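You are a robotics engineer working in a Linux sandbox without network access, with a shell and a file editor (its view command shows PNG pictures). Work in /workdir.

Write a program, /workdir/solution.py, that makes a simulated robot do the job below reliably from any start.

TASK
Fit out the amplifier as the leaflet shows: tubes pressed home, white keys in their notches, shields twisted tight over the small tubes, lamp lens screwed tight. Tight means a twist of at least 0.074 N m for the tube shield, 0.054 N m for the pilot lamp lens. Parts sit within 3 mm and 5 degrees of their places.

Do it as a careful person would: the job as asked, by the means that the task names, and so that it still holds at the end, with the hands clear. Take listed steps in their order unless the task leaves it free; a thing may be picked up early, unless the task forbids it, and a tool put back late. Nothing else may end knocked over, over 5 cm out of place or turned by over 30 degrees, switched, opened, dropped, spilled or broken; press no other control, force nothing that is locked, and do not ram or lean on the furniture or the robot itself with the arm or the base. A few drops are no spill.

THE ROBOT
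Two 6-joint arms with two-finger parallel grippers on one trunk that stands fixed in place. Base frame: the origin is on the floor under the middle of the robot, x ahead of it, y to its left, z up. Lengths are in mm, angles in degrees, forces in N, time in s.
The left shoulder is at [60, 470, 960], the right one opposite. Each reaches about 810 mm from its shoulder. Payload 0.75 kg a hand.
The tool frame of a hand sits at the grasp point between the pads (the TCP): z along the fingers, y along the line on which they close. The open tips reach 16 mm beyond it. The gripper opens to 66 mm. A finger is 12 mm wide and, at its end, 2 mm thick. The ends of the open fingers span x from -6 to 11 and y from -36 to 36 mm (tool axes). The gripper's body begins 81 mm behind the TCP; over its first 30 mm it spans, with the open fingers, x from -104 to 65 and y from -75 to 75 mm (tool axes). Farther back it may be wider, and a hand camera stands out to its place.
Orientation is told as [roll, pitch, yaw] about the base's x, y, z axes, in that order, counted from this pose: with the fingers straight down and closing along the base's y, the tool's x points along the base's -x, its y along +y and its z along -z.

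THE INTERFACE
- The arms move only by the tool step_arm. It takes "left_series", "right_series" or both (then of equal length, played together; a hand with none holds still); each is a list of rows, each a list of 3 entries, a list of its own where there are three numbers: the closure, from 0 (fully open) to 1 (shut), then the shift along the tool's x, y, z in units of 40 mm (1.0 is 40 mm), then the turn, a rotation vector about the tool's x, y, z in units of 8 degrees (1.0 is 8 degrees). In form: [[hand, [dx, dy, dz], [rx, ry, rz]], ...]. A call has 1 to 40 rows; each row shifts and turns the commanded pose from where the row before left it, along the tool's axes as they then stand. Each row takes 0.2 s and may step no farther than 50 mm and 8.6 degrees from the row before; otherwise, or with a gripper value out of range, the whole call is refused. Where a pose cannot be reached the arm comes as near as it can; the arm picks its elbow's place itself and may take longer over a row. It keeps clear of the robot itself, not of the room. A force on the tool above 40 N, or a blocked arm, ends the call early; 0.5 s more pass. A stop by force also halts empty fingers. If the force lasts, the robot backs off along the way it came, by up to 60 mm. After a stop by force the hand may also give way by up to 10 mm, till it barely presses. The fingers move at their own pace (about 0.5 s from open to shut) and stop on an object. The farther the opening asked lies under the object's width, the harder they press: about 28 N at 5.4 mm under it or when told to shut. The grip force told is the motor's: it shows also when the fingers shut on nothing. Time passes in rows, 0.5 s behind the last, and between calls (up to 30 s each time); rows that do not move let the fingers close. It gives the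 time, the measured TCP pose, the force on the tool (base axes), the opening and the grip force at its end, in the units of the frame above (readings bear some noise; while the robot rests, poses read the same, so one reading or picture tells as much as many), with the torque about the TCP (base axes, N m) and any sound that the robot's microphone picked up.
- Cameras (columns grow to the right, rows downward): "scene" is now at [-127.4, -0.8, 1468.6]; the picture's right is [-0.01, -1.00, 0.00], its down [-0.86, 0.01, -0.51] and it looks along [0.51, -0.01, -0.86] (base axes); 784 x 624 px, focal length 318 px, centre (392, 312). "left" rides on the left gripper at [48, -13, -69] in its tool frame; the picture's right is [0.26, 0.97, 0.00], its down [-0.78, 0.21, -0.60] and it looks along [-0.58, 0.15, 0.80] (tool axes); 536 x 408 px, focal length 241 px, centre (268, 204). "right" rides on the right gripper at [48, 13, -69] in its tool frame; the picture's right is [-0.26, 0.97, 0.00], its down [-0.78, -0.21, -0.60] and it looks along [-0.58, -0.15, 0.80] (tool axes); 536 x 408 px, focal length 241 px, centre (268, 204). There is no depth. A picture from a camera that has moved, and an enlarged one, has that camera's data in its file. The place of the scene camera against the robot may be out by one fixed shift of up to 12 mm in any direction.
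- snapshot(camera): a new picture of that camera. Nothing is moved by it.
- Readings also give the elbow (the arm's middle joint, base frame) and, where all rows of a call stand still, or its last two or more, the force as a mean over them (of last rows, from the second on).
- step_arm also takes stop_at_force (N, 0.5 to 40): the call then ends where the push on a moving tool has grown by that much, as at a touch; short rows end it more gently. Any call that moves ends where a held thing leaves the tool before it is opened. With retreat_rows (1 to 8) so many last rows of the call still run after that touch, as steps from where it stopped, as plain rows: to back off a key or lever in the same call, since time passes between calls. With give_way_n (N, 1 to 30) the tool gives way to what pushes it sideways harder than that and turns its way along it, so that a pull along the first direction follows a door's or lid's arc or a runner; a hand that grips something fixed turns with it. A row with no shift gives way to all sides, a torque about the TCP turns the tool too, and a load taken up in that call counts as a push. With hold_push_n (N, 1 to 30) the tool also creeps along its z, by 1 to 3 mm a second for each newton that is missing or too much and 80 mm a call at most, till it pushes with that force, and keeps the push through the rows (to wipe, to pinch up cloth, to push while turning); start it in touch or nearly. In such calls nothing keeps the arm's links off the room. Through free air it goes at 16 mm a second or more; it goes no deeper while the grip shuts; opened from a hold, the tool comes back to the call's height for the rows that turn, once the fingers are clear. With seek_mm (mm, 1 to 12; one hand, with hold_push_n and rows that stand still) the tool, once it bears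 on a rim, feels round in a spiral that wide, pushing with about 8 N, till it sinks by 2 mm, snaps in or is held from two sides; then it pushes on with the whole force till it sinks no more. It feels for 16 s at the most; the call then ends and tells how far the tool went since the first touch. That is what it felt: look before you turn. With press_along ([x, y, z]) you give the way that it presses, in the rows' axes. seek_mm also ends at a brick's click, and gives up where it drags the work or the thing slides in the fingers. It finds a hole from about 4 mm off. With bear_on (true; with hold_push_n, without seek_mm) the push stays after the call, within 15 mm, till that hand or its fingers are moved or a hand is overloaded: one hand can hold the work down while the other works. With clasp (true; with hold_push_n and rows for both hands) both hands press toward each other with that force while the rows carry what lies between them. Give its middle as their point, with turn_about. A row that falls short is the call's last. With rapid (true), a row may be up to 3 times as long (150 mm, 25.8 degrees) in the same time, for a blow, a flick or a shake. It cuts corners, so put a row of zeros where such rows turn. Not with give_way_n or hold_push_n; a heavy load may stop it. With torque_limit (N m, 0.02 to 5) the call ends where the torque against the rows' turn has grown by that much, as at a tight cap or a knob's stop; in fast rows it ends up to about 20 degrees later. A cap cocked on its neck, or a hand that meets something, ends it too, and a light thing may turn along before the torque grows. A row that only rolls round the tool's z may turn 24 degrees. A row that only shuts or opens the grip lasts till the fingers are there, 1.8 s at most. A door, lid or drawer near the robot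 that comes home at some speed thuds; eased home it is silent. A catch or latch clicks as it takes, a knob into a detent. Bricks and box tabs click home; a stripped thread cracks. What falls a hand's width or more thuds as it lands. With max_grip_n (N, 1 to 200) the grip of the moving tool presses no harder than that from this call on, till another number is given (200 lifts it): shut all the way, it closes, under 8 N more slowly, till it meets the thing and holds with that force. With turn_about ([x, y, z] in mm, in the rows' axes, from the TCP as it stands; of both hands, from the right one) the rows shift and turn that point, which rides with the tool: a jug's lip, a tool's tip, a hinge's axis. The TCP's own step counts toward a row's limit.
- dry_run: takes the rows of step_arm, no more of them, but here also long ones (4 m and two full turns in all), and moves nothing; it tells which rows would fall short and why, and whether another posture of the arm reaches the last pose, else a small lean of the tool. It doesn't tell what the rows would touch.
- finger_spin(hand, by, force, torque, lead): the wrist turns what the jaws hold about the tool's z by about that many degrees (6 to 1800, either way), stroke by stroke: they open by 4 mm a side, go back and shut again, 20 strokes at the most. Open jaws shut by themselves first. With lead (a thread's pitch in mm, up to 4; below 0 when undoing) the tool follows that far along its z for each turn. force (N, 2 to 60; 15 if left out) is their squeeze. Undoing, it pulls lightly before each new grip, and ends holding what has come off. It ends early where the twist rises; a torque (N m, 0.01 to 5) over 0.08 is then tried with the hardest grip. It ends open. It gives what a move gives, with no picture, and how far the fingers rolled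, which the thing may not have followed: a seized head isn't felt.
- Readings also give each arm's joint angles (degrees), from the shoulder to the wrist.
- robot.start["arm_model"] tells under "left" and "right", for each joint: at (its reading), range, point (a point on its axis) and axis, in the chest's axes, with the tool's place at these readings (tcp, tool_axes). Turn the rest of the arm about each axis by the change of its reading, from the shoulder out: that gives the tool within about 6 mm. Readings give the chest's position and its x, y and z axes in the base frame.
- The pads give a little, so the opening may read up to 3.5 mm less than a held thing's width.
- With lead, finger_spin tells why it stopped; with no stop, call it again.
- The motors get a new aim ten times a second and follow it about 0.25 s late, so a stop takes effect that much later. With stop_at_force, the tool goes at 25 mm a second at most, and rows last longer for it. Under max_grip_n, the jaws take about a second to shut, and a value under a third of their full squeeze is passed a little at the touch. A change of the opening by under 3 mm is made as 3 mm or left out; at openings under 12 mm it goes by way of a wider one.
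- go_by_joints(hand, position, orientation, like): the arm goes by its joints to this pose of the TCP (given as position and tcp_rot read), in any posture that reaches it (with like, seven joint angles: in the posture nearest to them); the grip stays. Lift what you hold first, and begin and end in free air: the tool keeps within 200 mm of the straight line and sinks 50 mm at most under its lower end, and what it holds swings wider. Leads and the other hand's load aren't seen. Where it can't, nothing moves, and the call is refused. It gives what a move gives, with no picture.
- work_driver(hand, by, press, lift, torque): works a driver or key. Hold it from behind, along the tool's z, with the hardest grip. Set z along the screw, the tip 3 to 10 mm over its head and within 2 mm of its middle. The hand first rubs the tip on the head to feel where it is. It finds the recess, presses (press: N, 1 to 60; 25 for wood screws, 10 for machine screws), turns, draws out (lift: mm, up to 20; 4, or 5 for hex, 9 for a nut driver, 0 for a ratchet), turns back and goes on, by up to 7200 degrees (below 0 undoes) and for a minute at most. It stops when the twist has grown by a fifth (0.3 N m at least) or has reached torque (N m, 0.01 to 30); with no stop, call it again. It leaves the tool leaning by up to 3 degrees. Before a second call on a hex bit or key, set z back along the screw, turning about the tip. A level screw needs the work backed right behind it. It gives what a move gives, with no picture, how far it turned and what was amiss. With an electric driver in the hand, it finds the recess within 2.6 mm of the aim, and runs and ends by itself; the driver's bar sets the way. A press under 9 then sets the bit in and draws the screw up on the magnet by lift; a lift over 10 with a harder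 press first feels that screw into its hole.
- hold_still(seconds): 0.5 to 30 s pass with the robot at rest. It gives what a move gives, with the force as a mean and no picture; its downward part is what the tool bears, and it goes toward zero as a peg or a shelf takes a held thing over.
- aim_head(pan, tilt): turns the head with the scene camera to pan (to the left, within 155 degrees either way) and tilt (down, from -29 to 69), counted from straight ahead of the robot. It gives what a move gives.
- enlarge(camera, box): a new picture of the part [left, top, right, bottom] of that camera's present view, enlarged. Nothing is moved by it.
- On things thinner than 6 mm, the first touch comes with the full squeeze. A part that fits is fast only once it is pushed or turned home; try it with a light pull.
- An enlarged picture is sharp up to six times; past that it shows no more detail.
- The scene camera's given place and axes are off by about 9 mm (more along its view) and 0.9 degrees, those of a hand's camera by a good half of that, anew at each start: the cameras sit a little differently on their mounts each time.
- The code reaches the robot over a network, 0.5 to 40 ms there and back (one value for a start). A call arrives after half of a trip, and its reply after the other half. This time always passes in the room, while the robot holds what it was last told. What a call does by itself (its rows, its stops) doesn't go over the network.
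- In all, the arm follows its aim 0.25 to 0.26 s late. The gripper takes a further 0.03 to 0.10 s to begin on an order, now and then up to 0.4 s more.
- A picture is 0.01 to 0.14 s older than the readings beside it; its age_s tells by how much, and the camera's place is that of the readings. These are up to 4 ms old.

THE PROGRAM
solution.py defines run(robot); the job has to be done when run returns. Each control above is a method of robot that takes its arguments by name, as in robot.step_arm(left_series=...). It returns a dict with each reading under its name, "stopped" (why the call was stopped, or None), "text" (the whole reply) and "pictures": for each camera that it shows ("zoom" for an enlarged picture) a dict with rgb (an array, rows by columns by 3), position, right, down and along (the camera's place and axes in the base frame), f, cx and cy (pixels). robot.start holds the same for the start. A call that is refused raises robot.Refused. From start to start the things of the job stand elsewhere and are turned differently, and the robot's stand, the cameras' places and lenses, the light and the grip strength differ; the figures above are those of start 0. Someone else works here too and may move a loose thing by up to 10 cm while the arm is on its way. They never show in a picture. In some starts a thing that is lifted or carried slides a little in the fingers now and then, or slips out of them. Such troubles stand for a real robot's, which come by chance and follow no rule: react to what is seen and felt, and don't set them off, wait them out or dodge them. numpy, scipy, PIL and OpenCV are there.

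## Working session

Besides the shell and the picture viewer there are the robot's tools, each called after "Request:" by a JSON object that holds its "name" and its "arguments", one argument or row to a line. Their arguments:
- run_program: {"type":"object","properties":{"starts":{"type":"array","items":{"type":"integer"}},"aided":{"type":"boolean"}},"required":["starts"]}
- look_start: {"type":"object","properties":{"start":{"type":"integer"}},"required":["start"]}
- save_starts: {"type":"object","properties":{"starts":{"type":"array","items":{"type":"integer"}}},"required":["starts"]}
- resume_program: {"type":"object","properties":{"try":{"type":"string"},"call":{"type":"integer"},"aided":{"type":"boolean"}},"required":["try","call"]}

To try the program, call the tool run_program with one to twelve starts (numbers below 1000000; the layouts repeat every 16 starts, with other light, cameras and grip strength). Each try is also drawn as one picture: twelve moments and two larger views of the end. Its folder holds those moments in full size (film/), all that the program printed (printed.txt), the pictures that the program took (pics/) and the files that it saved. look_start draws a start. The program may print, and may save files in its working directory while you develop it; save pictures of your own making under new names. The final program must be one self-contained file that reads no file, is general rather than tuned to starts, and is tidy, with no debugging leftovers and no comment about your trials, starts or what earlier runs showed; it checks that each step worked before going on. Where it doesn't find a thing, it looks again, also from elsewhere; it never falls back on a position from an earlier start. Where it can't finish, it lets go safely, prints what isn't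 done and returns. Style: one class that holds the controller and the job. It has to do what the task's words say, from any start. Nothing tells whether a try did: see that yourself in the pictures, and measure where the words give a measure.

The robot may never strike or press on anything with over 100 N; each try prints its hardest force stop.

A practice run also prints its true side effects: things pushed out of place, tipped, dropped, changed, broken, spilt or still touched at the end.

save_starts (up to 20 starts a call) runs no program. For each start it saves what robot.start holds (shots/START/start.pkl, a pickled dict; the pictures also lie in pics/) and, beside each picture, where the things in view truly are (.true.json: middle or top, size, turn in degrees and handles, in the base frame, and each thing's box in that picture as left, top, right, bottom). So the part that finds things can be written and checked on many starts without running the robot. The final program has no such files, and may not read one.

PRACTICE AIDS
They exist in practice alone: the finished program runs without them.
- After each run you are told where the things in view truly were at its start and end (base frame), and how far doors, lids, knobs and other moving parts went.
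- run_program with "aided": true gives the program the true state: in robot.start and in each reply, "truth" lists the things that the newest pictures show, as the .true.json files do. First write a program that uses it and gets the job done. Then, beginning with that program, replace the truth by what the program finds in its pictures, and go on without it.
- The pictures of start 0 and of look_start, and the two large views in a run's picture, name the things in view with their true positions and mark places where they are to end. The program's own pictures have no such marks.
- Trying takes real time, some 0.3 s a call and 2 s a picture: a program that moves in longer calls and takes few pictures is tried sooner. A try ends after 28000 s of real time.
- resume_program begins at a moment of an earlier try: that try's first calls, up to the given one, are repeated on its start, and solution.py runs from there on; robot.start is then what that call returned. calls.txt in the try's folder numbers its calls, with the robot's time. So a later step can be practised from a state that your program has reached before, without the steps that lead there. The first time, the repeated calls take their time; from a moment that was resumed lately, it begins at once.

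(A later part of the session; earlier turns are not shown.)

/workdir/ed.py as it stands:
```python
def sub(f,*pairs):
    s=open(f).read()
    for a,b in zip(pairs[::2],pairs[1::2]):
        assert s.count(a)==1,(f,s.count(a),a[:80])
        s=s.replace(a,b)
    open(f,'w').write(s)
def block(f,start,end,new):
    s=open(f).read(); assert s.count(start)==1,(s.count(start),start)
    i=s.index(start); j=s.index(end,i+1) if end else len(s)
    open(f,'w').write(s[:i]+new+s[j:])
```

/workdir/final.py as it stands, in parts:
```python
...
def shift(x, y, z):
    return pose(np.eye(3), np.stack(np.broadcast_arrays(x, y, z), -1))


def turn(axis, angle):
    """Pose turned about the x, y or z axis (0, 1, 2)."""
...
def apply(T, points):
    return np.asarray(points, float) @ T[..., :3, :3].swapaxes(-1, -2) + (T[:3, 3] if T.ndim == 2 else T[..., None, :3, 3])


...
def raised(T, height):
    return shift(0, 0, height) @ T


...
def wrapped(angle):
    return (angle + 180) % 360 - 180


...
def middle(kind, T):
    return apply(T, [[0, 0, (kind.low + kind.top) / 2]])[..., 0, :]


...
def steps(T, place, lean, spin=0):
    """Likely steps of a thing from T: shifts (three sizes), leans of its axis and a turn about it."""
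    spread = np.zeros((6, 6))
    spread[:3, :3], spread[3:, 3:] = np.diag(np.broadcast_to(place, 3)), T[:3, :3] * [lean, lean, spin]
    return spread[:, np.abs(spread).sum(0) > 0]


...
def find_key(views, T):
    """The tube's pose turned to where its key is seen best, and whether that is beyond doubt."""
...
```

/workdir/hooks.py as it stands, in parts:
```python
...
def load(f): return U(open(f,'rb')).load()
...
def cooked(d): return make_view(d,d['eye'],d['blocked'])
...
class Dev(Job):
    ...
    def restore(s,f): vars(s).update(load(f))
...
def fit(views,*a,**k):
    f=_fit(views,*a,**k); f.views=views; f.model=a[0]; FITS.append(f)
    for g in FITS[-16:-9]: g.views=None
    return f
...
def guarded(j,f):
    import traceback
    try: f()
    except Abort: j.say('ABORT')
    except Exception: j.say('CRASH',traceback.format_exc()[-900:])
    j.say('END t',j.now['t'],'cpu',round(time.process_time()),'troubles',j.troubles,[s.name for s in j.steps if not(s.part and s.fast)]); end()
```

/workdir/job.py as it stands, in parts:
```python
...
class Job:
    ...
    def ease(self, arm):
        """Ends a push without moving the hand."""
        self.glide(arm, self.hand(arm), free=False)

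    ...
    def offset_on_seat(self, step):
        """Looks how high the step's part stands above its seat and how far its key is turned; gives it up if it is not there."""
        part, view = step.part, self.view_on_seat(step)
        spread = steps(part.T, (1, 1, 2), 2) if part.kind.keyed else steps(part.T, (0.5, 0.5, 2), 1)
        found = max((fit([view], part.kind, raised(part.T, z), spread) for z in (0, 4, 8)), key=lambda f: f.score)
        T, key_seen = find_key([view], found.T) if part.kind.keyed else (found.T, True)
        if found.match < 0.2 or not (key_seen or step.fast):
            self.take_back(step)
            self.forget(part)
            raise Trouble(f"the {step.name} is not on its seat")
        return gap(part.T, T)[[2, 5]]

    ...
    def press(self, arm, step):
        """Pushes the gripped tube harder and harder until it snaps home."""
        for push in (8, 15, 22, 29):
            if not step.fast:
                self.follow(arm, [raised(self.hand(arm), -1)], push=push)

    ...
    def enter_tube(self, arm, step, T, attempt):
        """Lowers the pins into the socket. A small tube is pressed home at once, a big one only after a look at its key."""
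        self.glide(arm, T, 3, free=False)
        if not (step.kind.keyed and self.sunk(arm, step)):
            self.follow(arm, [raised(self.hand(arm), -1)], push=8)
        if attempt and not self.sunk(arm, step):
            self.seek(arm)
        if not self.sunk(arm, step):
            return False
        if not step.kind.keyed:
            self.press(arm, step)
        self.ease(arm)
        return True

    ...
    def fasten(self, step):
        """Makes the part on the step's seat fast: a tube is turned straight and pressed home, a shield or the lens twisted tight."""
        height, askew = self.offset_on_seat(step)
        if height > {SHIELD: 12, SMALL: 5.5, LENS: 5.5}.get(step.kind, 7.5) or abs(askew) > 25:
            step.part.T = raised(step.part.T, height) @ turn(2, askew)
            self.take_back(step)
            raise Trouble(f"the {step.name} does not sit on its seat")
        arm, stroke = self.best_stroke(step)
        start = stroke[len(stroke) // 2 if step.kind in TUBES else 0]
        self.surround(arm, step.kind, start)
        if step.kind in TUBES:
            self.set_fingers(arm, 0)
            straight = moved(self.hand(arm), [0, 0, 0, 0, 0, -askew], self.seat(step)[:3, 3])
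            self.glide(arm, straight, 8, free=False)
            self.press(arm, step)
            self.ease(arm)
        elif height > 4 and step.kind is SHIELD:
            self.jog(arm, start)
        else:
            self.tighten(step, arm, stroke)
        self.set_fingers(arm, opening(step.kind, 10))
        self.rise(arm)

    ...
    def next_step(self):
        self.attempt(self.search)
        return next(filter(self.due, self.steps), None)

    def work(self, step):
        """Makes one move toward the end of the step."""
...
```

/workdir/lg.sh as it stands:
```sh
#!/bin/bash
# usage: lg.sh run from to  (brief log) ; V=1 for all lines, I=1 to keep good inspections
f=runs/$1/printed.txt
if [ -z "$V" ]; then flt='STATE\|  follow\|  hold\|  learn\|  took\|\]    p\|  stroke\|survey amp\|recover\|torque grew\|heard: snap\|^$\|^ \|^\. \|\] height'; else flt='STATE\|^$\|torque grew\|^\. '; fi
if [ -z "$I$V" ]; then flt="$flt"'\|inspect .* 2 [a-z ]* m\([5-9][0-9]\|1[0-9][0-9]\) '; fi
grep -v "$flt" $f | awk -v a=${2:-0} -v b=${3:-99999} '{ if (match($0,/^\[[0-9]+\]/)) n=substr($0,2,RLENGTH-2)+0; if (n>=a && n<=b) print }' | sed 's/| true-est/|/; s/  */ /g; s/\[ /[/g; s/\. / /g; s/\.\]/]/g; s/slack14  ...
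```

Request:
{"name": "run_program", "arguments": {
  "starts": [58,59,1,4,7,13],
  "aided": true
}}

```text
start 58: the program ran to its end; ended at 650 s after 491 calls; force stops 0; side effects: none; picture: runs/058_start58/film.png
truly, at the start (base frame, mm): amplifier chassis middle [520.0, -15.0, 801.0], turned -90.0 degrees; power tube middle [488.0, 431.0, 754.0], turned 93.0 degrees; power tube middle [532.0, 297.0, 793.0], turned -145.0 degrees; rectifier tube middle [531.0, 224.0, 787.0], turned -65.0 degrees; small glass tube middle [557.0, 411.0, 750.0], turned -91.0 degrees; small glass tube middle [433.0, 182.0, 750.0], turned -17.0 degrees; small glass tube middle [473.0, 225.0, 779.0], turned -90.0 degrees; tube shield middle [578.0, -249.0, 753.0], turned 0.0 degrees; tube shield middle [477.0, -208.0, 760.0], turned 53.0 degrees; tube shield middle [452.0, -495.0, 754.0], turned -109.0 degrees; pilot lamp lens middle [450.0, -286.0, 758.0], turned -139.0 degrees; shield board middle [505.0, -305.0, 744.0], turned -90.0 degrees; tube holder middle [505.0, 295.0, 749.0], turned -90.0 degrees
truly, at the end (base frame, mm): amplifier chassis middle [520.0, -15.0, 801.0], turned -90.0 degrees; power tube middle [556.0, -15.0, 841.0], turned -90.0 degrees; power tube middle [556.0, 43.0, 841.0], turned -90.0 degrees; rectifier tube middle [556.0, -73.0, 835.0], turned -91.0 degrees; small glass tube middle [557.0, 411.0, 750.0], turned -91.0 degrees; small glass tube middle [433.0, 182.0, 750.0], turned -17.0 degrees; small glass tube middle [472.0, 226.0, 779.0], turned -90.0 degrees; tube shield middle [578.0, -249.0, 753.0], turned 0.0 degrees; tube shield middle [477.0, -208.0, 760.0], turned 53.0 degrees; tube shield middle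 [452.0, -495.0, 754.0], turned -109.0 degrees; pilot lamp lens middle [450.0, -286.0, 758.0], turned -139.0 degrees; amplifier leaflet middle [767.0, -19.0, 873.0], turned -90.0 degrees; shield board middle [505.0, -305.0, 744.0], turned -90.0 degrees; yellow patch lead middle [641.0, -360.0, 748.0]; tube holder middle [504.0, 296.0, 749.0], turned -90.0 degrees; green patch lead middle [719.0, -360.0, 748.0]
[ 0.7 -0.2  0.5 -0.1  0.1  0. ]
[447]   hold 51 51 51 22 [ 0.3  0.1  1.3 -0.5 -0.1 -0.6] | true-est [-3.   0.1  0.5] tilt 2/2 key-1
[447]   learn left m0.00 n0 None
[449]   hold 46 47 47 23 [-0.8  0.   0.2 -0.3  0.  -0.7] | true-est [-2.1 -0.2 -0.5] tilt 1/1 key-0
[449]   learn left m0.58 n49 None
[456]    p0 [-0.3  0.3  2.2 -0.1  0.3  0.3] F[-1.2  4.3 -0.4] M[-0.05, -0.02, -0.06] w27.0 g26.5
[457]    p0 [-1.   0.   1.8 -0.2  0.6  0.3] F[0.  1.1 1.4] M[-0.05, -0.06, -0.09] w27.0 g27.5
[459] STATE fasten rectifier tube t=609 cpu=136
[466] key rectifier tube [2.4 1.2] False m0.52/209 [ 0.1  0.2  0.1 -0.2] | true-est [-2.   0.  -0.7] tilt 0/0 key-0
[481]   heard: snap
[484] STATE check_key rectifier tube t=643 cpu=137
[491] key rectifier tube [ 1.9 -1.9] True m0.54/199 [ 0.4 -0.4 -1.1 -2. ] | true-est [-2.   0.  -1.2] tilt 0/0 key1
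[491] END t 649.7 cpu 138 troubles 0 ['small tube 1', 'small tube 2', 'small tube 3', 'tube shield 1', 'tube shield 2', 'tube shield 3', 'pilot lamp lens']
.                                                                                                                                                                                                                                                                                                                                                                                                                                                                                                                                                                                                                                                                                                                                                                                                                                                                                                                                                                                                                                                                                                                                                                                                                                                                                                                                                                                                                                                                                                                                                            .

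start 59: the program ran to its end; ended at 676 s after 501 calls; force stops 0; side effects: none; picture: runs/058_start59/film.png
truly, at the start (base frame, mm): amplifier chassis middle [520.0, -65.0, 801.0], turned -90.0 degrees; power tube middle [531.0, 314.0, 793.0], turned -50.0 degrees; power tube middle [532.0, 247.0, 793.0], turned -145.0 degrees; rectifier tube middle [585.0, 194.0, 755.0], turned 169.0 degrees; small glass tube middle [473.0, 315.0, 779.0], turned -90.0 degrees; small glass tube middle [473.0, 245.0, 779.0], turned -90.0 degrees; small glass tube middle [407.0, 173.0, 751.0], turned 149.0 degrees; tube shield middle [473.0, -290.0, 763.0], turned -48.0 degrees; tube shield middle [578.0, -418.0, 753.0], turned 0.0 degrees; tube shield middle [525.0, -290.0, 763.0], turned 161.0 degrees; pilot lamp lens middle [578.0, -268.0, 749.0], turned 27.0 degrees; tube holder middle [505.0, 245.0, 749.0], turned -90.0 degrees; shield board middle [505.0, -355.0, 744.0], turned -90.0 degrees; yellow patch lead middle [641.0, -410.0, 748.0]; red patch lead middle [642.0, 280.0, 748.0]; amplifier leaflet middle [761.0, -67.0, 873.0], turned -89.0 degrees
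truly, at the end (base frame, mm): amplifier chassis middle [520.0, -65.0, 801.0], turned -90.0 degrees; power tube middle [556.0, -7.0, 841.0], turned -88.0 degrees; power tube middle [556.0, -65.0, 841.0], turned -89.0 degrees; rectifier tube middle [556.0, -123.0, 835.0], turned -91.0 degrees; small glass tube middle [456.0, 309.0, 779.0], turned -93.0 degrees; small glass tube middle [452.0, 239.0, 779.0], turned -93.0 degrees; small glass tube middle [397.0, 179.0, 751.0], turned -31.0 degrees; tube shield middle [473.0, -290.0, 763.0], turned -48.0 degrees; tube shield middle [578.0, -418.0, 753.0], turned 0.0 degrees; tube shield middle [525.0, -290.0, 763.0], turned 161.0 degrees; pilot lamp lens middle [578.0, -268.0, 749.0], turned 27.0 degrees; amplifier leaflet middle [761.0, -67.0, 873.0], turned -89.0 degrees; shield board middle [505.0, -355.0, 744.0], turned -90.0 degrees; yellow patch lead middle [641.0, -410.0, 748.0]; green patch lead middle [719.0, -410.0, 748.0]; black cable mat middle [680.0, -435.0, 742.0], turned -90.0 degrees
 54 57 [ 0.2  0.2 -1.   0.1 -0.1  0. ] | true-est [-2.  -0.1  0.3] tilt 2/1 key4
[471]   learn right m0.70 n301 [ 0.3  0.   0.   0.   0.  -0. ]
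[473]   hold 55 57 57 [ 0.6  0.3 -0.1  0.2 -0.5  0. ] | true-est [-2.5 -0.9  0.1] tilt 1/0 key4
[473]   learn right m0.68 n158 [ 0.   0.1 -0.1  0.  -0.  -0.1]
[476]    p0 [ 0.3  0.1  1.2  0.  -0.1 -0.2] F[-2.1  0.1 -0.4] M[0.06, -0.11, -0.02] w26.6 g32.6
[477]    p0 [ 0.5  0.1  1.5  0.  -0.1 -0.2] F[-0.3 -0.6 -2.2] M[0.1, -0.09, 0.0] w26.6 g32.6
[479] STATE fasten rectifier tube t=648 cpu=140
[484] key rectifier tube [2. 5.] False m0.55/202 [ 0.6  0.5  0.9 -0.7] | true-est [-2.   0.  -0.3] tilt 0/0 key-1
[494]   heard: snap
[497] STATE check_key rectifier tube t=672 cpu=141
[501] key rectifier tube [ 1.4 -1.4] True m0.53/202 [ 0.4  0.1  0.2 -0.9] | true-est [-2.   0.  -0.7] tilt 0/0 key0
[501] END t 675.9 cpu 142 troubles 0 ['small tube 1', 'small tube 2', 'small tube 3', 'tube shield 1', 'tube shield 2', 'tube shield 3', 'pilot lamp lens']
.                                                                                                                                                                                                                                                                                                                                                                                                                                                                                                                                                                                                                                                                                                                                                                                                                                                                                                                                                                                                                                                                                                                                                                                                                                                                                                                                                                                                                                                                                                                                                            .

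start 1: the program ran to its end; ended at 789 s after 579 calls; force stops 0; side effects: none; picture: runs/058_start1/film.png
truly, at the start (base frame, mm): amplifier chassis middle [520.0, -65.0, 801.0], turned -90.0 degrees; power tube middle [531.0, 314.0, 793.0], turned -50.0 degrees; power tube middle [411.0, 274.0, 754.0], turned 166.0 degrees; rectifier tube middle [448.0, 124.0, 755.0], turned 80.0 degrees; small glass tube middle [581.0, 233.0, 750.0], turned -92.0 degrees; small glass tube middle [473.0, 245.0, 779.0], turned -90.0 degrees; small glass tube middle [473.0, 370.0, 750.0], turned -163.0 degrees; tube shield middle [463.0, -256.0, 759.0], turned 134.0 degrees; tube shield middle [495.0, -456.0, 759.0], turned -112.0 degrees; tube shield middle [322.0, -450.0, 754.0], turned -176.0 degrees; pilot lamp lens middle [477.0, -320.0, 758.0], turned 70.0 degrees; tube holder middle [505.0, 245.0, 749.0], turned -90.0 degrees; shield board middle [505.0, -355.0, 744.0], turned -90.0 degrees; red patch lead middle [642.0, 280.0, 748.0]
truly, at the end (base frame, mm): amplifier chassis middle [520.0, -65.0, 801.0], turned -90.0 degrees; power tube middle [556.0, -7.0, 841.0], turned -88.0 degrees; power tube middle [556.0, -65.0, 841.0], turned -89.0 degrees; rectifier tube middle [556.0, -123.0, 835.0], turned -89.0 degrees; small glass tube middle [588.0, 233.0, 751.0], turned -2.0 degrees; small glass tube middle [481.0, 259.0, 779.0], turned -90.0 degrees; small glass tube middle [468.0, 387.0, 751.0], turned 106.0 degrees; tube shield middle [463.0, -256.0, 759.0], turned 134.0 degrees; tube shield middle [495.0, -456.0, 759.0], turned -116.0 degrees; tube shield middle [322.0, -450.0, 754.0], turned -176.0 degrees; pilot lamp lens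 middle [477.0, -320.0, 758.0], turned 70.0 degrees; amplifier leaflet middle [762.0, -76.0, 873.0], turned -93.0 degrees; shield board middle [505.0, -355.0, 744.0], turned -90.0 degrees; yellow patch lead middle [641.0, -410.0, 748.0]; green patch lead middle [719.0, -410.0, 748.0]; black cable mat middle [680.0, -435.0, 742.0], turned -90.0 degrees
1 [-0.1  0.  -4.1  0.2  0.  -0.1]
[541]   hold 56 56 56 31 [-0.3 -0.5 -0.1 -0.8  0.3  0.4] | true-est [-2.5  0.1  0.6] tilt 1/0 key0
[541]   learn right m0.69 n107 None
[543]   hold 69 70 70 29 [-0.1  0.2  0.   0.1  0.1  0.5] | true-est [-1.9 -0.5  0.9] tilt 0/0 key-1
[543]   learn right m0.62 n109 None
[550]    p0 [ 0.8  0.3  0.8 -0.1 -0.1  0. ] F[7.3 6.1 3.4] M[-0.16, 0.14, -0.05] w27.1 g27.1
[551]    p0 [ 0.8  0.4  0.9 -0.  -0.   0. ] F[0.6 0.6 1. ] M[-0.02, -0.04, 0.0] w27.1 g27.1
[553] STATE fasten rectifier tube t=757 cpu=170
[557] key rectifier tube [ 2.2 -1.5] False m0.54/204 [ 0.   0.4  0.2 -0.5] | true-est [-2.   0.1 -0.5] tilt 0/0 key1
[572]   heard: snap
[575] STATE check_key rectifier tube t=785 cpu=172
[579] key rectifier tube [0.9 1.5] True m0.56/204 [ 1.   0.3  0.2 -1.2] | true-est [-2.   0.1 -0.2] tilt 0/0 key-0
[579] END t 788.5 cpu 173 troubles 0 ['small tube 1', 'small tube 2', 'small tube 3', 'tube shield 1', 'tube shield 2', 'tube shield 3', 'pilot lamp lens']
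.                                                                                                                                                                                                                                                                                                                                                                                                                                                                                                                                                                                                                                                                                                                                                                                                                                                                                                                                                                                                                                                                                                                                                                                                                                                                                                                                                                                                                                                                                                                                                            .

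start 4: the program ran to its end; ended at 565 s after 422 calls; force stops 0; side effects: none; picture: runs/058_start4/film.png
truly, at the start (base frame, mm): amplifier chassis middle [578.0, 38.0, 801.0], turned -91.0 degrees; power tube middle [582.0, 413.0, 793.0], turned -50.0 degrees; power tube middle [582.0, 346.0, 793.0], turned -145.0 degrees; rectifier tube middle [581.0, 274.0, 787.0], turned -65.0 degrees; small glass tube middle [482.0, 372.0, 750.0], turned 96.0 degrees; small glass tube middle [484.0, 464.0, 750.0], turned 66.0 degrees; small glass tube middle [480.0, 268.0, 750.0], turned -173.0 degrees; tube shield middle [423.0, -424.0, 754.0], turned 35.0 degrees; tube shield middle [505.0, -286.0, 762.0], turned -72.0 degrees; tube shield middle [593.0, -203.0, 763.0], turned 2.0 degrees; pilot lamp lens middle [517.0, -182.0, 758.0], turned 158.0 degrees; shield board middle [552.0, -255.0, 744.0], turned -88.0 degrees
truly, at the end (base frame, mm): amplifier chassis middle [578.0, 38.0, 801.0], turned -91.0 degrees; power tube middle [614.0, 37.0, 841.0], turned -91.0 degrees; power tube middle [615.0, 95.0, 841.0], turned -91.0 degrees; rectifier tube middle [613.0, -21.0, 835.0], turned -91.0 degrees; small glass tube middle [475.0, 371.0, 751.0], turned -174.0 degrees; small glass tube middle [484.0, 464.0, 750.0], turned 66.0 degrees; small glass tube middle [480.0, 268.0, 750.0], turned -173.0 degrees; tube shield middle [423.0, -424.0, 754.0], turned 35.0 degrees; tube shield middle [505.0, -286.0, 762.0], turned -72.0 degrees; tube shield middle [593.0, -203.0, 763.0], turned 2.0 degrees; pilot lamp lens middle [517.0, -182.0, 758.0], turned 158.0 degrees; shield board middle [552.0, -255.0, 744.0], turned -88.0 degrees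; amplifier leaflet middle [810.0, 36.0, 873.0], turned -91.0 degrees; yellow patch lead middle [691.0, -310.0, 748.0]; tube holder middle [554.0, 345.0, 749.0], turned -90.0 degrees; green patch lead middle [769.0, -310.0, 748.0]
-0.5  0.2 -0.7  0.1  0.3  0. ]
[382]   hold 69 76 62 25 [-1.3 -0.5  1.3 -1.6  0.1 -0.1] | true-est [-0.8 -0.3  0.8] tilt 2/2 key-0
[382]   learn left m0.00 n0 None
[384]   hold 61 49 48 28 [ 0.  -0.1  0.  -0.2 -0.2 -0.2] | true-est [-0.9 -0.5  0.9] tilt 0/0 key0
[384]   learn left m0.57 n63 None
[388]    p0 [-0.4 -0.7  4.1 -0.1  0.1 -0. ] F[-0.9  1.4 -0.4] M[-0.07, 0.01, -0.03] w27.1 g30.7
[389]    p0 [-0.2 -0.5  4.3 -0.1  0.   0. ] F[ 3.  -3.3 -1.6] M[-0.05, -0.05, -0.12] w27.1 g31.2
[391] STATE fasten rectifier tube t=525 cpu=124
[398] key rectifier tube [ 2.  -0.9] False m0.51/207 [ 0.3  0.   0.  -0.4] | true-est [-2.  -0.4 -0.3] tilt 0/0 key1
[414]   heard: snap
[417] STATE check_key rectifier tube t=559 cpu=126
[422] key rectifier tube [1.4 0.2] True m0.52/212 [-0.1  0.1 -0.1  0.1] | true-est [-2.  -0.4 -0.7] tilt 0/0 key-0
[422] END t 564.5 cpu 126 troubles 0 ['small tube 1', 'small tube 2', 'small tube 3', 'tube shield 1', 'tube shield 2', 'tube shield 3', 'pilot lamp lens']
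.                                                                                                                                                                                                                                                                                                                                                                                                                                                                                                                                                                                                                                                                                                                                                                                                                                                                                                                                                                                                                                                                                                                                                                                                                                                                                                                                                                                                                                                                                                                                                            .

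start 7: the program ran to its end; ended at 884 s after 648 calls; force stops 0; side effects: none; picture: runs/058_start7/film.png
truly, at the start (base frame, mm): amplifier chassis middle [570.0, -65.0, 801.0], turned -90.0 degrees; power tube middle [582.0, 313.0, 793.0], turned -50.0 degrees; power tube middle [582.0, 246.0, 793.0], turned -145.0 degrees; rectifier tube middle [637.0, 171.0, 755.0], turned -17.0 degrees; small glass tube middle [523.0, 315.0, 779.0], turned -90.0 degrees; small glass tube middle [482.0, 335.0, 750.0], turned -9.0 degrees; small glass tube middle [473.0, 200.0, 750.0], turned 146.0 degrees; tube shield middle [480.0, -265.0, 753.0], turned 164.0 degrees; tube shield middle [512.0, -346.0, 763.0], turned 59.0 degrees; tube shield middle [622.0, -310.0, 761.0], turned -70.0 degrees; pilot lamp lens middle [536.0, -396.0, 758.0], turned -149.0 degrees; shield board middle [555.0, -355.0, 744.0], turned -90.0 degrees
truly, at the end (base frame, mm): amplifier chassis middle [570.0, -65.0, 801.0], turned -90.0 degrees; power tube middle [606.0, -7.0, 841.0], turned -90.0 degrees; power tube middle [606.0, -65.0, 841.0], turned -89.0 degrees; rectifier tube middle [606.0, -123.0, 835.0], turned -89.0 degrees; small glass tube middle [501.0, 317.0, 779.0], turned -93.0 degrees; small glass tube middle [463.0, 336.0, 750.0], turned -2.0 degrees; small glass tube middle [458.0, 200.0, 750.0], turned 177.0 degrees; tube shield middle [480.0, -265.0, 753.0], turned 164.0 degrees; tube shield middle [512.0, -346.0, 763.0], turned 59.0 degrees; tube shield middle [622.0, -310.0, 761.0], turned -70.0 degrees; pilot lamp lens middle [536.0, -396.0, 758.0], turned -149.0 degrees; amplifier leaflet middle [822.0, -79.0, 873.0], turned -89.0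 degrees; shield board middle [555.0, -355.0, 744.0], turned -90.0 degrees; yellow patch lead middle [691.0, -410.0, 748.0]; tube holder middle [530.0, 246.0, 749.0], turned -92.0 degrees; green patch lead middle [769.0, -410.0, 748.0]
5 [ 0.2  0.2  0.2 -0.1  0.3 -0. ] | true-est [-2.  -0.6  0.8] tilt 1/1 key-0
[607]   learn right m0.68 n324 [-0.  -0.2 -0.5  0.   0.   0. ]
[609]   hold 48 49 49 [-0.9  0.9  0.5  0.7  1.3  0. ] | true-est [-2.1 -0.4  0.7] tilt 0/2 key-0
[609]   learn right m0.68 n248 [-0.2  0.1  0.1 -0.1  0.  -0. ]
[615]    p0 [-0.6  0.6  2.7 -0.1  0.1 -0.1] F[-3.9 -1.5 -1.6] M[0.06, -0.04, -0.02] w26.9 g33.0
[616]    p0 [-0.6  0.7  2.7 -0.2  0.  -0.1] F[ 3.5  2.4 -0.5] M[0.06, 0.09, -0.01] w26.9 g33.1
[618] STATE fasten rectifier tube t=849 cpu=209
[625] key rectifier tube [ 2.8 -1.4] False m0.52/204 [ 0.5 -0.1 -0.5 -1.1] | true-est [-2.   0.  -1.1] tilt 0/0 key0
[638]   heard: snap
[641] STATE check_key rectifier tube t=878 cpu=210
[648] key rectifier tube [0.6 0.1] True m0.53/204 [ 0.6  0.1  0.  -0.4] | true-est [-2.   0.   0.1] tilt 0/0 key1
[648] END t 884.5 cpu 211 troubles 0 ['small tube 1', 'small tube 2', 'small tube 3', 'tube shield 1', 'tube shield 2', 'tube shield 3', 'pilot lamp lens']
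.                                                                                                                                                                                                                                                                                                                                                                                                                                                                                                                                                                                                                                                                                                                                                                                                                                                                                                                                                                                                                                                                                                                                                                                                                                                                                                                                                                                                                                                                                                                                                            .

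start 13: the program ran to its end; ended at 805 s after 604 calls; force stops 0; side effects: none; picture: runs/058_start13/film.png
truly, at the start (base frame, mm): amplifier chassis middle [520.0, -15.0, 801.0], turned -90.0 degrees; power tube middle [463.0, 428.0, 755.0], turned 96.0 degrees; power tube middle [583.0, 316.0, 756.0], turned -176.0 degrees; rectifier tube middle [531.0, 224.0, 787.0], turned -65.0 degrees; small glass tube middle [432.0, 190.0, 750.0], turned 23.0 degrees; small glass tube middle [433.0, 326.0, 750.0], turned 6.0 degrees; small glass tube middle [422.0, 271.0, 750.0], turned 134.0 degrees; tube shield middle [468.0, -353.0, 763.0], turned -180.0 degrees; tube shield middle [459.0, -241.0, 762.0], turned 65.0 degrees; tube shield middle [572.0, -462.0, 754.0], turned -39.0 degrees; pilot lamp lens middle [529.0, -259.0, 758.0], turned 85.0 degrees; shield board middle [505.0, -305.0, 744.0], turned -90.0 degrees; tube holder middle [505.0, 295.0, 749.0], turned -90.0 degrees
truly, at the end (base frame, mm): amplifier chassis middle [520.0, -15.0, 801.0], turned -90.0 degrees; power tube middle [556.0, 43.0, 841.0], turned -90.0 degrees; power tube middle [556.0, -15.0, 841.0], turned -90.0 degrees; rectifier tube middle [556.0, -73.0, 835.0], turned -90.0 degrees; small glass tube middle [429.0, 188.0, 750.0], turned 17.0 degrees; small glass tube middle [404.0, 324.0, 751.0], turned -174.0 degrees; small glass tube middle [412.0, 269.0, 750.0], turned 155.0 degrees; tube shield middle [468.0, -353.0, 763.0], turned -180.0 degrees; tube shield middle [459.0, -241.0, 762.0], turned 65.0 degrees; pilot lamp lens middle [529.0, -259.0, 758.0], turned 85.0 degrees; amplifier leaflet middle [756.0, 1.0, 873.0], turned -89.0 degrees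; shield board middle [505.0, -305.0, 744.0], turned -90.0 degrees; tube holder middle [488.0, 295.0, 749.0], turned -83.0 degrees; yellow patch lead middle [641.0, -360.0, 748.0]; green patch lead middle [719.0, -360.0, 748.0]; black cable mat middle [680.0, -385.0, 742.0], turned -90.0 degrees
2.7 [-0.1  0.  -0.8  0.3  0.  -0. ]
[561]   hold 58 68 68 18 [-0.5  0.4  0.  -0.3 -0.1 -0.6] | true-est [-2.2 -0.5  0.7] tilt 2/1 key0
[561]   learn left m0.00 n0 None
[563]   hold 64 48 67 22 [-0.3  0.4  0.1  0.3 -0.   0.9] | true-est [-1.2 -0.7  0.6] tilt 1/0 key-1
[563]   learn left m0.60 n83 None
[570]    p0 [-0.5  0.   2.3 -0.1  0.1  0.2] F[-3.2  5.1  1.2] M[0.09, 0.08, 0.11] w27.0 g32.1
[571]    p0 [-0.5 -0.1  2.2 -0.1  0.2  0.1] F[-2.5  3.5 -0.9] M[0.09, 0.03, 0.04] w27.0 g33.0
[573] STATE fasten rectifier tube t=766 cpu=166
[577] key rectifier tube [0.9 0.1] False m0.40/262 [ 0.8  0.3 -0.3  0.2] | true-est [-2.  -0.   0.8] tilt 0/0 key-0
[594]   heard: snap
[597] STATE check_key rectifier tube t=798 cpu=168
[604] key rectifier tube [ 0.9 -0.2] True m0.54/199 [ 0.9  0.2  0.1 -0.9] | true-est [-2.  -0.  -0.2] tilt 0/0 key0
[604] END t 805.2 cpu 168 troubles 0 ['small tube 1', 'small tube 2', 'small tube 3', 'tube shield 1', 'tube shield 2', 'tube shield 3', 'pilot lamp lens']
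.                                                                                                                                                                                                                                                                                                                                                                                                                                                                                                                                                                                                                                                                                                                                                                                                                                                                                                                                                                                                                                                                                                                                                                                                                                                                                                                                                                                                                                                                                                                                                            .
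```

```bash
cd /workdir && for s in 58 59 1 4 7 13; do echo == $s; grep "\] key\|Trouble\|seek\|AMP" runs/058_start$s/printed.txt | cut -c1-170; done
```

```text
== 58
[297] key left power tube [1.5 4.9] False m0.45/208 [0.4 0.6 0.4 0.1] | true-est [-2.   0.   0.2] tilt 0/0 key-1
[319] key left power tube [ 1.8 -0. ] True m0.43/197 [-1.  -0.1 -0.   0.5] | true-est [-2.   0.  -1.1] tilt 0/0 key0
[398] key right power tube [ 1.4 -0.5] False m0.46/208 [ 0.4  0.3  0.1 -0.1] | true-est [-2.   0.   0.3] tilt 0/0 key-1
[422] key right power tube [0.5 0.8] True m0.47/197 [-0.1  0.1  0.   0.3] | true-est [-2.   0.   0.2] tilt 0/0 key-1
[466] key rectifier tube [2.4 1.2] False m0.52/209 [ 0.1  0.2  0.1 -0.2] | true-est [-2.   0.  -0.7] tilt 0/0 key-0
[491] key rectifier tube [ 1.9 -1.9] True m0.54/199 [ 0.4 -0.4 -1.1 -2. ] | true-est [-2.   0.  -1.2] tilt 0/0 key1
== 59
[238] key left power tube [ 2.  -6.4] False m0.46/194 [ 0.3 -0.1 -0.5 -0.5] | true-est [-2.   0.  -0.3] tilt 0/0 key1
[268] key left power tube [0.5 2.9] True m0.49/198 [0.  0.3 0.3 0.3] | true-est [-2.   0.   0.2] tilt 0/0 key-1
[306] key right power tube [ 3.6 -1.2] False m0.43/197 [ 0.3 -0.2 -1.1 -1.8] | true-est [-2.   0.  -1.9] tilt 0/0 key1
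[333] key right power tube [ 1.9 -1.2] True m0.43/199 [-0.1 -0.6 -0.9 -0.5] | true-est [-2.   0.  -1.2] tilt 0/0 key2
[484] key rectifier tube [2. 5.] False m0.55/202 [ 0.6  0.5  0.9 -0.7] | true-est [-2.   0.  -0.3] tilt 0/0 key-1
[501] key rectifier tube [ 1.4 -1.4] True m0.53/202 [ 0.4  0.1  0.2 -0.9] | true-est [-2.   0.  -0.7] tilt 0/0 key0
== 1
[249] key left power tube [ 2. -1.] False m0.44/208 [ 0.3 -0.5 -0.3 -0.3] | true-est [-2.   0.1 -0.3] tilt 0/0 key2
[275] key left power tube [-0.   2.6] True m0.46/197 [ 0.4  0.4  0.3 -0.2] | true-est [-2.   0.1  0.7] tilt 0/0 key-1
[355] key right power tube [ 0.9 -1.4] False m0.41/227 [ 0.9 -0.  -0.2 -0.1] | true-est [-2.   0.1  0.8] tilt 0/0 key1
[378] key right power tube [1.  0.6] True m0.48/200 [-0.2 -0.1 -0.2  0.4] | true-est [-2.   0.1 -0.3] tilt 0/0 key0
[557] key rectifier tube [ 2.2 -1.5] False m0.54/204 [ 0.   0.4  0.2 -0.5] | true-est [-2.   0.1 -0.5] tilt 0/0 key1
[579] key rectifier tube [0.9 1.5] True m0.56/204 [ 1.   0.3  0.2 -1.2] | true-est [-2.   0.1 -0.2] tilt 0/0 key-0
== 4
[269] key left power tube [2.  0.9] False m0.43/204 [ 0.5  0.4  0.6 -0.5] | true-est [-2.  -0.3 -0.3] tilt 0/0 key-1
[294] key left power tube [ 0.2 -1.3] True m0.42/196 [ 0.6  0.1 -0.1 -0.5] | true-est [-2.  -0.3  0.5] tilt 0/0 key1
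[331] key right power tube [ 0.5 -2. ] False m0.47/203 [ 1.4  0.3  0.9 -1.1] | true-est [-2.  -0.3  1.2] tilt 0/0 key-0
[358] key right power tube [ 0.7 -1.3] True m0.49/195 [-0.1 -0.1 -0.4  0. ] | true-est [-2.  -0.3  0. ] tilt 0/0 key1
[398] key rectifier tube [ 2.  -0.9] False m0.51/207 [ 0.3  0.   0.  -0.4] | true-est [-2.  -0.4 -0.3] tilt 0/0 key1
[422] key rectifier tube [1.4 0.2] True m0.52/212 [-0.1  0.1 -0.1  0.1] | true-est [-2.  -0.4 -0.7] tilt 0/0 key-0
== 7
[273] key left power tube [2.6 0.7] False m0.43/194 [-0.1  0.   0.5 -0.1] | true-est [-2.   0.  -0.9] tilt 0/0 key0
[299] key left power tube [0.4 0.4] True m0.46/199 [ 0.2  0.1 -0.1  0.1] | true-est [-2.   0.   0.3] tilt 0/0 key-0
[372] key right power tube [ 0.7 -2.1] False m0.47/202 [ 0.7 -0.4  0.1  0. ] | true-est [-2. -1.  1.] tilt 0/0 key1
[395] key right power tube [-0.1  0.5] True m0.48/202 [0.7 0.1 0.  0.1] | true-est [-2.   0.   0.8] tilt 0/0 key1
[625] key rectifier tube [ 2.8 -1.4] False m0.52/204 [ 0.5 -0.1 -0.5 -1.1] | true-est [-2.   0.  -1.1] tilt 0/0 key0
[648] key rectifier tube [0.6 0.1] True m0.53/204 [ 0.6  0.1  0.  -0.4] | true-est [-2.   0.   0.1] tilt 0/0 key1
== 13
[291] key left power tube [ 2.  -0.1] False m0.46/208 [ 0.2  0.4  0.2 -0.3] | true-est [-2.  -0.  -0.3] tilt 0/0 key0
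[318] key left power tube [0.9 0.1] True m0.47/197 [ 0.5  0.4  0.6 -0.5] | true-est [-2.  -0.  -0.2] tilt 0/0 key-0
[516] key right power tube [0.7 0.9] False m0.48/204 [0.6 0.2 0.1 0.1] | true-est [-2. -0.  1.] tilt 0/0 key0
[539] key right power tube [-0.6  1.5] True m0.48/194 [0.6 0.8 0.6 0.4] | true-est [-2.  -0.   1.3] tilt 0/0 key-2
[577] key rectifier tube [0.9 0.1] False m0.40/262 [ 0.8  0.3 -0.3  0.2] | true-est [-2.  -0.   0.8] tilt 0/0 key-0
[604] key rectifier tube [ 0.9 -0.2] True m0.54/199 [ 0.9  0.2  0.1 -0.9] | true-est [-2.  -0.  -0.2] tilt 0/0 key0
```

```bash
cd /workdir && cat > tmp/kt.py <<'E'
from hooks import *
import glob
res={}
for f in sorted(glob.glob('runs/058_start*/key_*.pkl')):
    d,kind,T,fast,truth,A=load(f); v=cooked(d)
    c=[t for t in truth if 'chassis' in t['name']]
    ts=[t for t in truth if kind.name.split()[0] in t['name']]
    if not c or not ts: print(f,'no truth'); continue
    M=A@inv(shift(*c[0]['centre'][:2],TABLE+DECK)@turn(2,c[0]['yaw']+90)@shift(6,0,0))
    t=min(ts,key=lambda t:np.linalg.norm(apply(M,t['centre'])-middle(kind,T)))
    true=wrapped(t['yaw']-c[0]['yaw'])
    for name,sp in dict(A=((1,1,2),2),B=((0.5,0.5,2),1),C=((0.2,0.2,2),0.3),D=((0.05,0.05,2),0.05),E=((1,1,2),0.2),F=((0.4,0.4,2),0.2)).items():
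        found=max((geo.fit([v],kind,raised(T,z),steps(T,*sp)) for z in (0,4,8)),key=lambda f:f.score)
        P,seen=find_key([v],found.T)
        res.setdefault(name,[]).append((gap(T,P)[5]-true,true,gap(T,P)[2]-1.0*(not fast),seen))
for k,r in res.items():
    r=np.array(r); print(k,'err mean %.2f sd %.2f max %.1f'%(r[:,0].mean(),r[:,0].std(),np.abs(r[:,0]).max()),'slope %.2f'%np.polyfit(r[:,1],r[:,0],1)[0],'h %.2f %.2f'%(r[:,2].mean(),r[:,2].std()),r[:,3].mean())
print(np.array(res['A'])[:,1])
E
./py tmp/kt.py
```

```text
A err mean -0.37 sd 0.98 max 3.0 slope 0.13 h 0.78 0.78 1.0
B err mean -0.27 sd 0.72 max 1.5 slope 0.19 h 0.85 0.63 1.0
C err mean -0.38 sd 0.55 max 1.5 slope 0.04 h 0.88 0.28 1.0
D err mean -0.55 sd 0.54 max 1.6 slope 0.08 h 0.90 0.29 1.0
E err mean -0.33 sd 0.65 max 1.5 slope 0.08 h 0.50 0.50 1.0
F err mean -0.37 sd 0.60 max 1.5 slope 0.09 h 0.74 0.35 1.0
[ 1.  2.  0.  1. -1.  1.  0.  0.  1.  0.  0.  0.  0.  0. -2.  0.  0.  0.  4.  0. -1.  0.  1. -1. -5.  2.  0.  1.  4. -1.  1.  0. -1.  1. -1.  1.]
```

```bash
cd /workdir && ./py - <<'E'
from ed import *
sub('job.py',"spread = steps(part.T, (1, 1, 2), 2) if part.kind.keyed else steps(part.T, (0.5, 0.5, 2), 1)","spread = steps(part.T, (0.4, 0.4, 2), 0.3 if part.kind.keyed else 1)")
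E
grep "STATE\|take" runs/058_start4/printed.txt | cut -c1-120
cat > solution.py <<'E'
import sys; sys.path.insert(0,'/workdir')
from hooks import *
errs=[11,-16,8]
class T(Dev):
    def insert(s,arm,step,goal):
        if errs:
            arm.grasp=turn(2,errs.pop(0))@arm.grasp; arm.part.key_seen=False
        super().insert(arm,step,goal)
def run(robot):
    j=T(robot); j.restore('/workdir/runs/058_start4/state_STATE.pkl')
    def f():
        for s in j.steps: s.moves=s.setbacks=0
        while (step:=j.next_step()) and step is not j.steps[3]:
            j.work(step)
    guarded(j,f)
E
```

```text
[0] STATE prepare  t=0 cpu=0
[65] STATE search  t=68 cpu=6
[231] STATE advance left power tube t=322 cpu=111
[231] take power tube left cost 2/3 depth2 beta40 camv slack14 -> seat
[263] STATE fasten left power tube t=368 cpu=115
[287] STATE check_key left power tube t=398 cpu=116
[294] STATE advance right power tube t=405 cpu=117
[294] take power tube left cost 0/1 depth4 beta50 camv slack14 -> seat
[325] STATE fasten right power tube t=444 cpu=120
[349] STATE check_key right power tube t=475 cpu=121
[358] STATE advance rectifier tube t=484 cpu=122
[358] take rectifier left cost 3/9 depth9 beta60 camv slack14 -> seat
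[391] STATE fasten rectifier tube t=525 cpu=124
[417] STATE check_key rectifier tube t=559 cpu=126
```

```bash
cd /workdir && sed -i 's/state_STATE/state_231/' solution.py
```

```text
(no output)
```

Request:
{"name": "resume_program", "arguments": {
  "try": "058_start4",
  "call": 231,
  "aided": true
}}

```text
start 4: the program ran to its end; ended at 874 s after 408 calls; force stops 0; side effects: none; picture: runs/059_start4/film.png
truly, at the start (base frame, mm): amplifier chassis middle [578.0, 38.0, 801.0], turned -91.0 degrees; power tube middle [582.0, 413.0, 793.0], turned -50.0 degrees; power tube middle [582.0, 346.0, 793.0], turned -145.0 degrees; rectifier tube middle [581.0, 274.0, 787.0], turned -65.0 degrees; small glass tube middle [482.0, 372.0, 750.0], turned 96.0 degrees; small glass tube middle [484.0, 464.0, 750.0], turned 66.0 degrees; small glass tube middle [480.0, 268.0, 750.0], turned -173.0 degrees; tube shield middle [423.0, -424.0, 754.0], turned 35.0 degrees; tube shield middle [505.0, -286.0, 762.0], turned -72.0 degrees; tube shield middle [593.0, -203.0, 763.0], turned 2.0 degrees; pilot lamp lens middle [517.0, -182.0, 758.0], turned 158.0 degrees; shield board middle [552.0, -255.0, 744.0], turned -88.0 degrees
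truly, at the end (base frame, mm): amplifier chassis middle [585.0, 40.0, 801.0], turned -93.0 degrees; power tube middle [621.0, 38.0, 841.0], turned -93.0 degrees; power tube middle [624.0, 95.0, 841.0], turned -92.0 degrees; rectifier tube middle [618.0, -20.0, 835.0], turned -93.0 degrees; small glass tube middle [475.0, 371.0, 751.0], turned -174.0 degrees; small glass tube middle [484.0, 464.0, 750.0], turned 66.0 degrees; small glass tube middle [480.0, 268.0, 750.0], turned -173.0 degrees; tube shield middle [423.0, -424.0, 754.0], turned 35.0 degrees; tube shield middle [505.0, -286.0, 762.0], turned -72.0 degrees; tube shield middle [593.0, -203.0, 763.0], turned 2.0 degrees; pilot lamp lens middle [517.0, -182.0, 758.0], turned 158.0 degrees; amplifier leaflet middle [810.0, 36.0, 873.0], turned -91.0 degrees; shield board middle [552.0, -255.0, 744.0], turned -88.0 degrees; yellow patch lead middle [691.0, -310.0, 748.0]; tube holder middle [553.0, 346.0, 749.0], turned -90.0 degrees; green patch lead middle [769.0, -310.0, 748.0]
 [-0.4  0.1 -0.8 -0.   0.3  0.1]
[599]   hold 62 66 67 24 [-0.8  0.3  0.4 -0.6  0.   0.3] | true-est [-2.4 -0.8  1. ] tilt 2/2 key-0
[599]   learn left m0.00 n0 None
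[601]   hold 64 50 52 29 [-0.1  0.   0.2  0.3 -0.5 -0.4] | true-est [-1.8 -0.5  0.3] tilt 1/1 key0
[601]   learn left m0.61 n61 None
[604]    p0 [-0.4 -0.1  3.1 -0.1  0.1  0. ] F[-4.5  5.3  0.8] M[-0.04, -0.04, -0.15] w27.1 g30.8
[605]    p0 [-0.7 -0.2  3.5 -0.2  0.3  0.1] F[-1.1  1.  -0.6] M[-0.04, -0.06, -0.16] w27.1 g30.9
[607] STATE fasten rectifier tube t=833 cpu=56
[614] key rectifier tube [ 2.  -0.8] False m0.53/209 [ 0.2  0.3 -0.1  0.1] | true-est [-1.9 -0.1 -0.3] tilt 0/0 key1
[630]   heard: snap
[633] STATE check_key rectifier tube t=867 cpu=57
[639] key rectifier tube [0.9 1. ] True m0.49/205 [ 0.3  0.1 -0.1  0. ] | true-est [-1.9 -0.1 -0.2] tilt 0/0 key-1
[639] END t 873.8 cpu 58 troubles 2 ['small tube 1', 'small tube 2', 'small tube 3', 'tube shield 1', 'tube shield 2', 'tube shield 3', 'pilot lamp lens']
.                                                                                                                                                                                                                                                                                                                                                                                                                                                                                                                                                                                                                                                                                                                                                                                                                                                                                                                                                                                                                                                                                                                                                                                                                                                                                                                                                                                                                                                                                                                                                            .
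```

```bash
cd /workdir && V=1 W=150 ./lg.sh 059_start4 250 600 | grep -v "follow\|hold\|learn\|took"
```

```text
[261] p0 [0.7 -0.2 3.5 -0.2 -0 0.1] F[0.1 2.3 0.4] M[-0.05, -0.21, 0.02] w27.1 g30.7
[262] p0 [0.7 -0.1 3.5 -0.3 0 0.2] F[3.6 -2.5 -0.6] M[-0.01, -0.16, -0.03] w27.1 g31.3
[270] key left power [7.9 29.6] False m0.32/209 [0.6 0.7 -0.5 0.4] | [1 0.7 -4.2] tilt 5/0 key0
Trouble: the left power does not sit on its seat
[270] recover
[278] survey amp [575.2 42.6] -0.7 [array([543., 351]), array([544., -250])]
[278] take power left cost 1/5 depth4 beta60 -> seat
[324] seek 10 [-7.4 -10.7 48.3 0.2 -4.1 0.8]
[339] stop: step_arm stopped in row 2 (left hand): it sank and bears again, or is held from two sides; the commanded pose is now th
[339] seek 2 [-7.9 -5.6 14.7 -0.7 -1.1 -1.1]
Trouble: the left power does not go onto its seat
[340] recover
[360] AMP MOVED [6.7 1.7 0 0 0 -2.3]
[360] survey amp [581.9 44.3] -3.0 [array([543., 351]), array([544., -250])]
[373] inspect [372 2 754] 2 power m74 l106 [371 -3 756] tilt92 | [-0.7 2.1 1.8] tilt 92/92
[373] take power left cost 1/14 depth4 beta50 -> stand
[414] inspect [333 59 784] 2 power m81 [331 59 784] tilt0 key -172 True | [-1.3 -0.1 0.2] tilt 0/0 key-0
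[414] take power left cost 3/4 depth4 beta50 -> seat
[443] p0 [-0.7 -0 1.4 -0 0.1 -0.1] F[-1.3 1.5 0.8] M[0.02, -0.02, -0.08] w27.1 g30.6
[444] p0 [-0.8 -0.1 1.5 0 0.2 -0.2] F[-1.9 4.1 -0.3] M[-0.03, -0.08, -0.14] w27.1 g30.6
[453] key left power [1.8 5.8] False m0.40/207 [0.1 0.4 0 -0 ] | [-2 0.1 -0.1] tilt 0/0 key0
[469] heard: snap
[479] key left power [0.6 0.3] True m0.43/197 [0.3 0.1 -0.1 -0 ] | [-2 -0.9 0.1] tilt 0/0 key1
[479] take power left cost 1/14 depth5 beta70 -> stand
[517] inspect [370 0 784] 2 power m91 [370 1 784] tilt0 key 55 True | [1 1.1 -0.1] tilt 0/0 key0
[517] take power left cost 1/2 depth4 beta50 -> seat
[547] p0 [0.2 0.4 2 -0.1 -0 -0 ] F[-3.3 5.4 0.5] M[-0.06, -0.11, -0.1] w27.1 g30.7
[548] p0 [-0 0.2 2 -0.2 0.1 -0 ] F[-0.4 1 -0.2] M[-0.1, -0.08, -0.11] w27.1 g30.9
[556] key right power [2.1 0.5] False m0.42/208 [0 0.1 0.1 -0 ] | [-1.9 -0 -0.4] tilt 0/0 key1
[568] heard: snap
[577] key right power [-0 -0.9] True m0.44/205 [0.6 -0.1 -0.1 0 ] | [-1.9 -0 0.7] tilt 0/0 key1
[577] take rectifier left cost 3/10 depth9 beta60 -> seat
```

```bash
cd /workdir && V=1 W=170 ./lg.sh 059_start4 231 345; ls runs/059_start4/*.jpg | head -40
```

```text
[231] take power left cost 2/3 depth2 beta40 -> seat
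[239] follow m0.53/65 [-0.2 -0.3 -0.2] | [-3.1 1.3 1.2] tilt 0/0 key1
[241] follow m0.51/207 [0.3 0.4 0.1] | [-3.3 0.9 1.2] tilt 0/0 key1
[245] took F[1 -0.2 -0.8] M[-0.06, 0.05, -0.03] w27.4 g31.4 [-0.5 0 0.5 0 0.1 -0.3]
[252] hold 55 54 55 [0.2 0.1 -0.1 -0.2 0.1 0 ] | [-3 -1.1 1.8] tilt 1/1 key19
[252] learn left m0.85 n5 None
[254] hold 55 55 54 [0.3 0.1 -0.5 0.2 -0.4 -0 ] | [-2.4 -0.6 1.7] tilt 0/0 key19
[254] learn left m0.60 n69 None
[261] p0 [0.7 -0.2 3.5 -0.2 -0 0.1] F[0.1 2.3 0.4] M[-0.05, -0.21, 0.02] w27.1 g30.7
[262] p0 [0.7 -0.1 3.5 -0.3 0 0.2] F[3.6 -2.5 -0.6] M[-0.01, -0.16, -0.03] w27.1 g31.3
[270] key left power [7.9 29.6] False m0.32/209 [0.6 0.7 -0.5 0.4] | [1 0.7 -4.2] tilt 5/0 key0
Trouble: the left power does not sit on its seat
[270] recover
[278] survey amp [575.2 42.6] -0.7 [array([543., 351]), array([544., -250])]
[278] take power left cost 1/5 depth4 beta60 -> seat
[285] follow m0.61/33 [-2.1 -1 -0.1] | [-2.3 -0.2 0.7] tilt 0/0 key-2
[287] follow m0.36/199 [-1.4 -0.1 -0.4] | [-3 -1.2 0.9] tilt 0/1 key-2
[293] took F[-0.3 0.5 -1.1] M[-0.01, -0.03, 0.01] w27.4 g30.5 [-0.7 -0 -1.8 -0.2 0.4 0 ]
[299] hold 40 46 44 [-0.1 -0.2 -0.2 -0.2 0 0 ] | [-1.4 1.1 0.8] tilt 2/1 key-22
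[299] learn left m0.00 n0 None
[301] hold 25 28 26 [-0.5 0.3 -0.8 0.6 0.3 -0 ] | [-4.1 1.8 3.8] tilt 6/6 key-27
[301] learn left m0.00 n0 None
[313] hold 15 50 50 [-7.4 2.2 4.6 3.3 12.5 -0.1] | [-2.8 1.6 2.5] tilt 18/14 key-30
[313] learn left m0.00 n0 None
[315] hold -2 35 35 [8.7 -3.6 0.4 0 1.3 -0 ] | [-15.3 5.9 4.3] tilt 23/5 key-32
[315] learn left m0.00 n0 None
[324] seek 10 [-7.4 -10.7 48.3 0.2 -4.1 0.8]
[328] hold 11 25 24 [-1 -1.1 0.3 0.1 7.4 0 ] | [-18 7 6.4] tilt 41/8 key-28
[328] learn left m0.00 n0 None
[330] hold 14 34 44 [-17.6 5.3 0.6 2.6 8.3 0.3] | [-7.3 3.7 3.8] tilt 19/8 key-30
[330] learn left m-0.01 n10 None
[339] stop: step_arm stopped in row 2 (left hand): it sank and bears again, or is held from two sides; the commanded pose is now th
[339] seek 2 [-7.9 -5.6 14.7 -0.7 -1.1 -1.1]
Trouble: the left power does not go onto its seat
[340] recover
runs/059_start4/o0239_follow.jpg
runs/059_start4/o0241_follow.jpg
runs/059_start4/o0252_align.jpg
runs/059_start4/o0252_hold.jpg
runs/059_start4/o0254_align.jpg
runs/059_start4/o0254_hold.jpg
runs/059_start4/o0270_height.jpg
runs/059_start4/o0278_survey.jpg
runs/059_start4/o0285_follow.jpg
runs/059_start4/o0287_follow.jpg
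runs/059_start4/o0299_align.jpg
runs/059_start4/o0299_hold.jpg
runs/059_start4/o0301_align.jpg
runs/059_start4/o0301_hold.jpg
runs/059_start4/o0313_align.jpg
runs/059_start4/o0313_hold.jpg
runs/059_start4/o0315_align.jpg
runs/059_start4/o0315_hold.jpg
runs/059_start4/o0328_align.jpg
runs/059_start4/o0328_hold.jpg
runs/059_start4/o0330_align.jpg
runs/059_start4/o0330_hold.jpg
runs/059_start4/o0348_hold.jpg
runs/059_start4/o0360_survey.jpg
runs/059_start4/o0373_inspect.jpg
runs/059_start4/o0381_follow.jpg
runs/059_start4/o0383_follow.jpg
runs/059_start4/o0395_hold.jpg
runs/059_start4/o0414_inspect.jpg
runs/059_start4/o0422_follow.jpg
runs/059_start4/o0424_follow.jpg
runs/059_start4/o0434_align.jpg
runs/059_start4/o0434_hold.jpg
runs/059_start4/o0436_align.jpg
runs/059_start4/o0436_hold.jpg
runs/059_start4/o0453_height.jpg
runs/059_start4/o0479_height.jpg
runs/059_start4/o0487_follow.jpg
runs/059_start4/o0489_follow.jpg
runs/059_start4/o0500_hold.jpg
```

```bash
cd /workdir && ./py - <<'E'
from ed import *
sub('job.py',""".get(step.kind, 7.5) or abs(askew) > 25:""",""".get(step.kind, 9.5) or abs(askew) > 35:""",
"""            self.press(arm, step)
            self.ease(arm)
        elif height > 4""","""            if abs(askew) < 7:  # else its key stood on the rim, and it gets another look once it has dropped into the notch
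                self.press(arm, step)
            self.ease(arm)
        elif height > 4""")
E
sed -i 's/errs=\[11,-16,8\]/errs=[3,-15,12]/' solution.py
```

```text
(no output)
```

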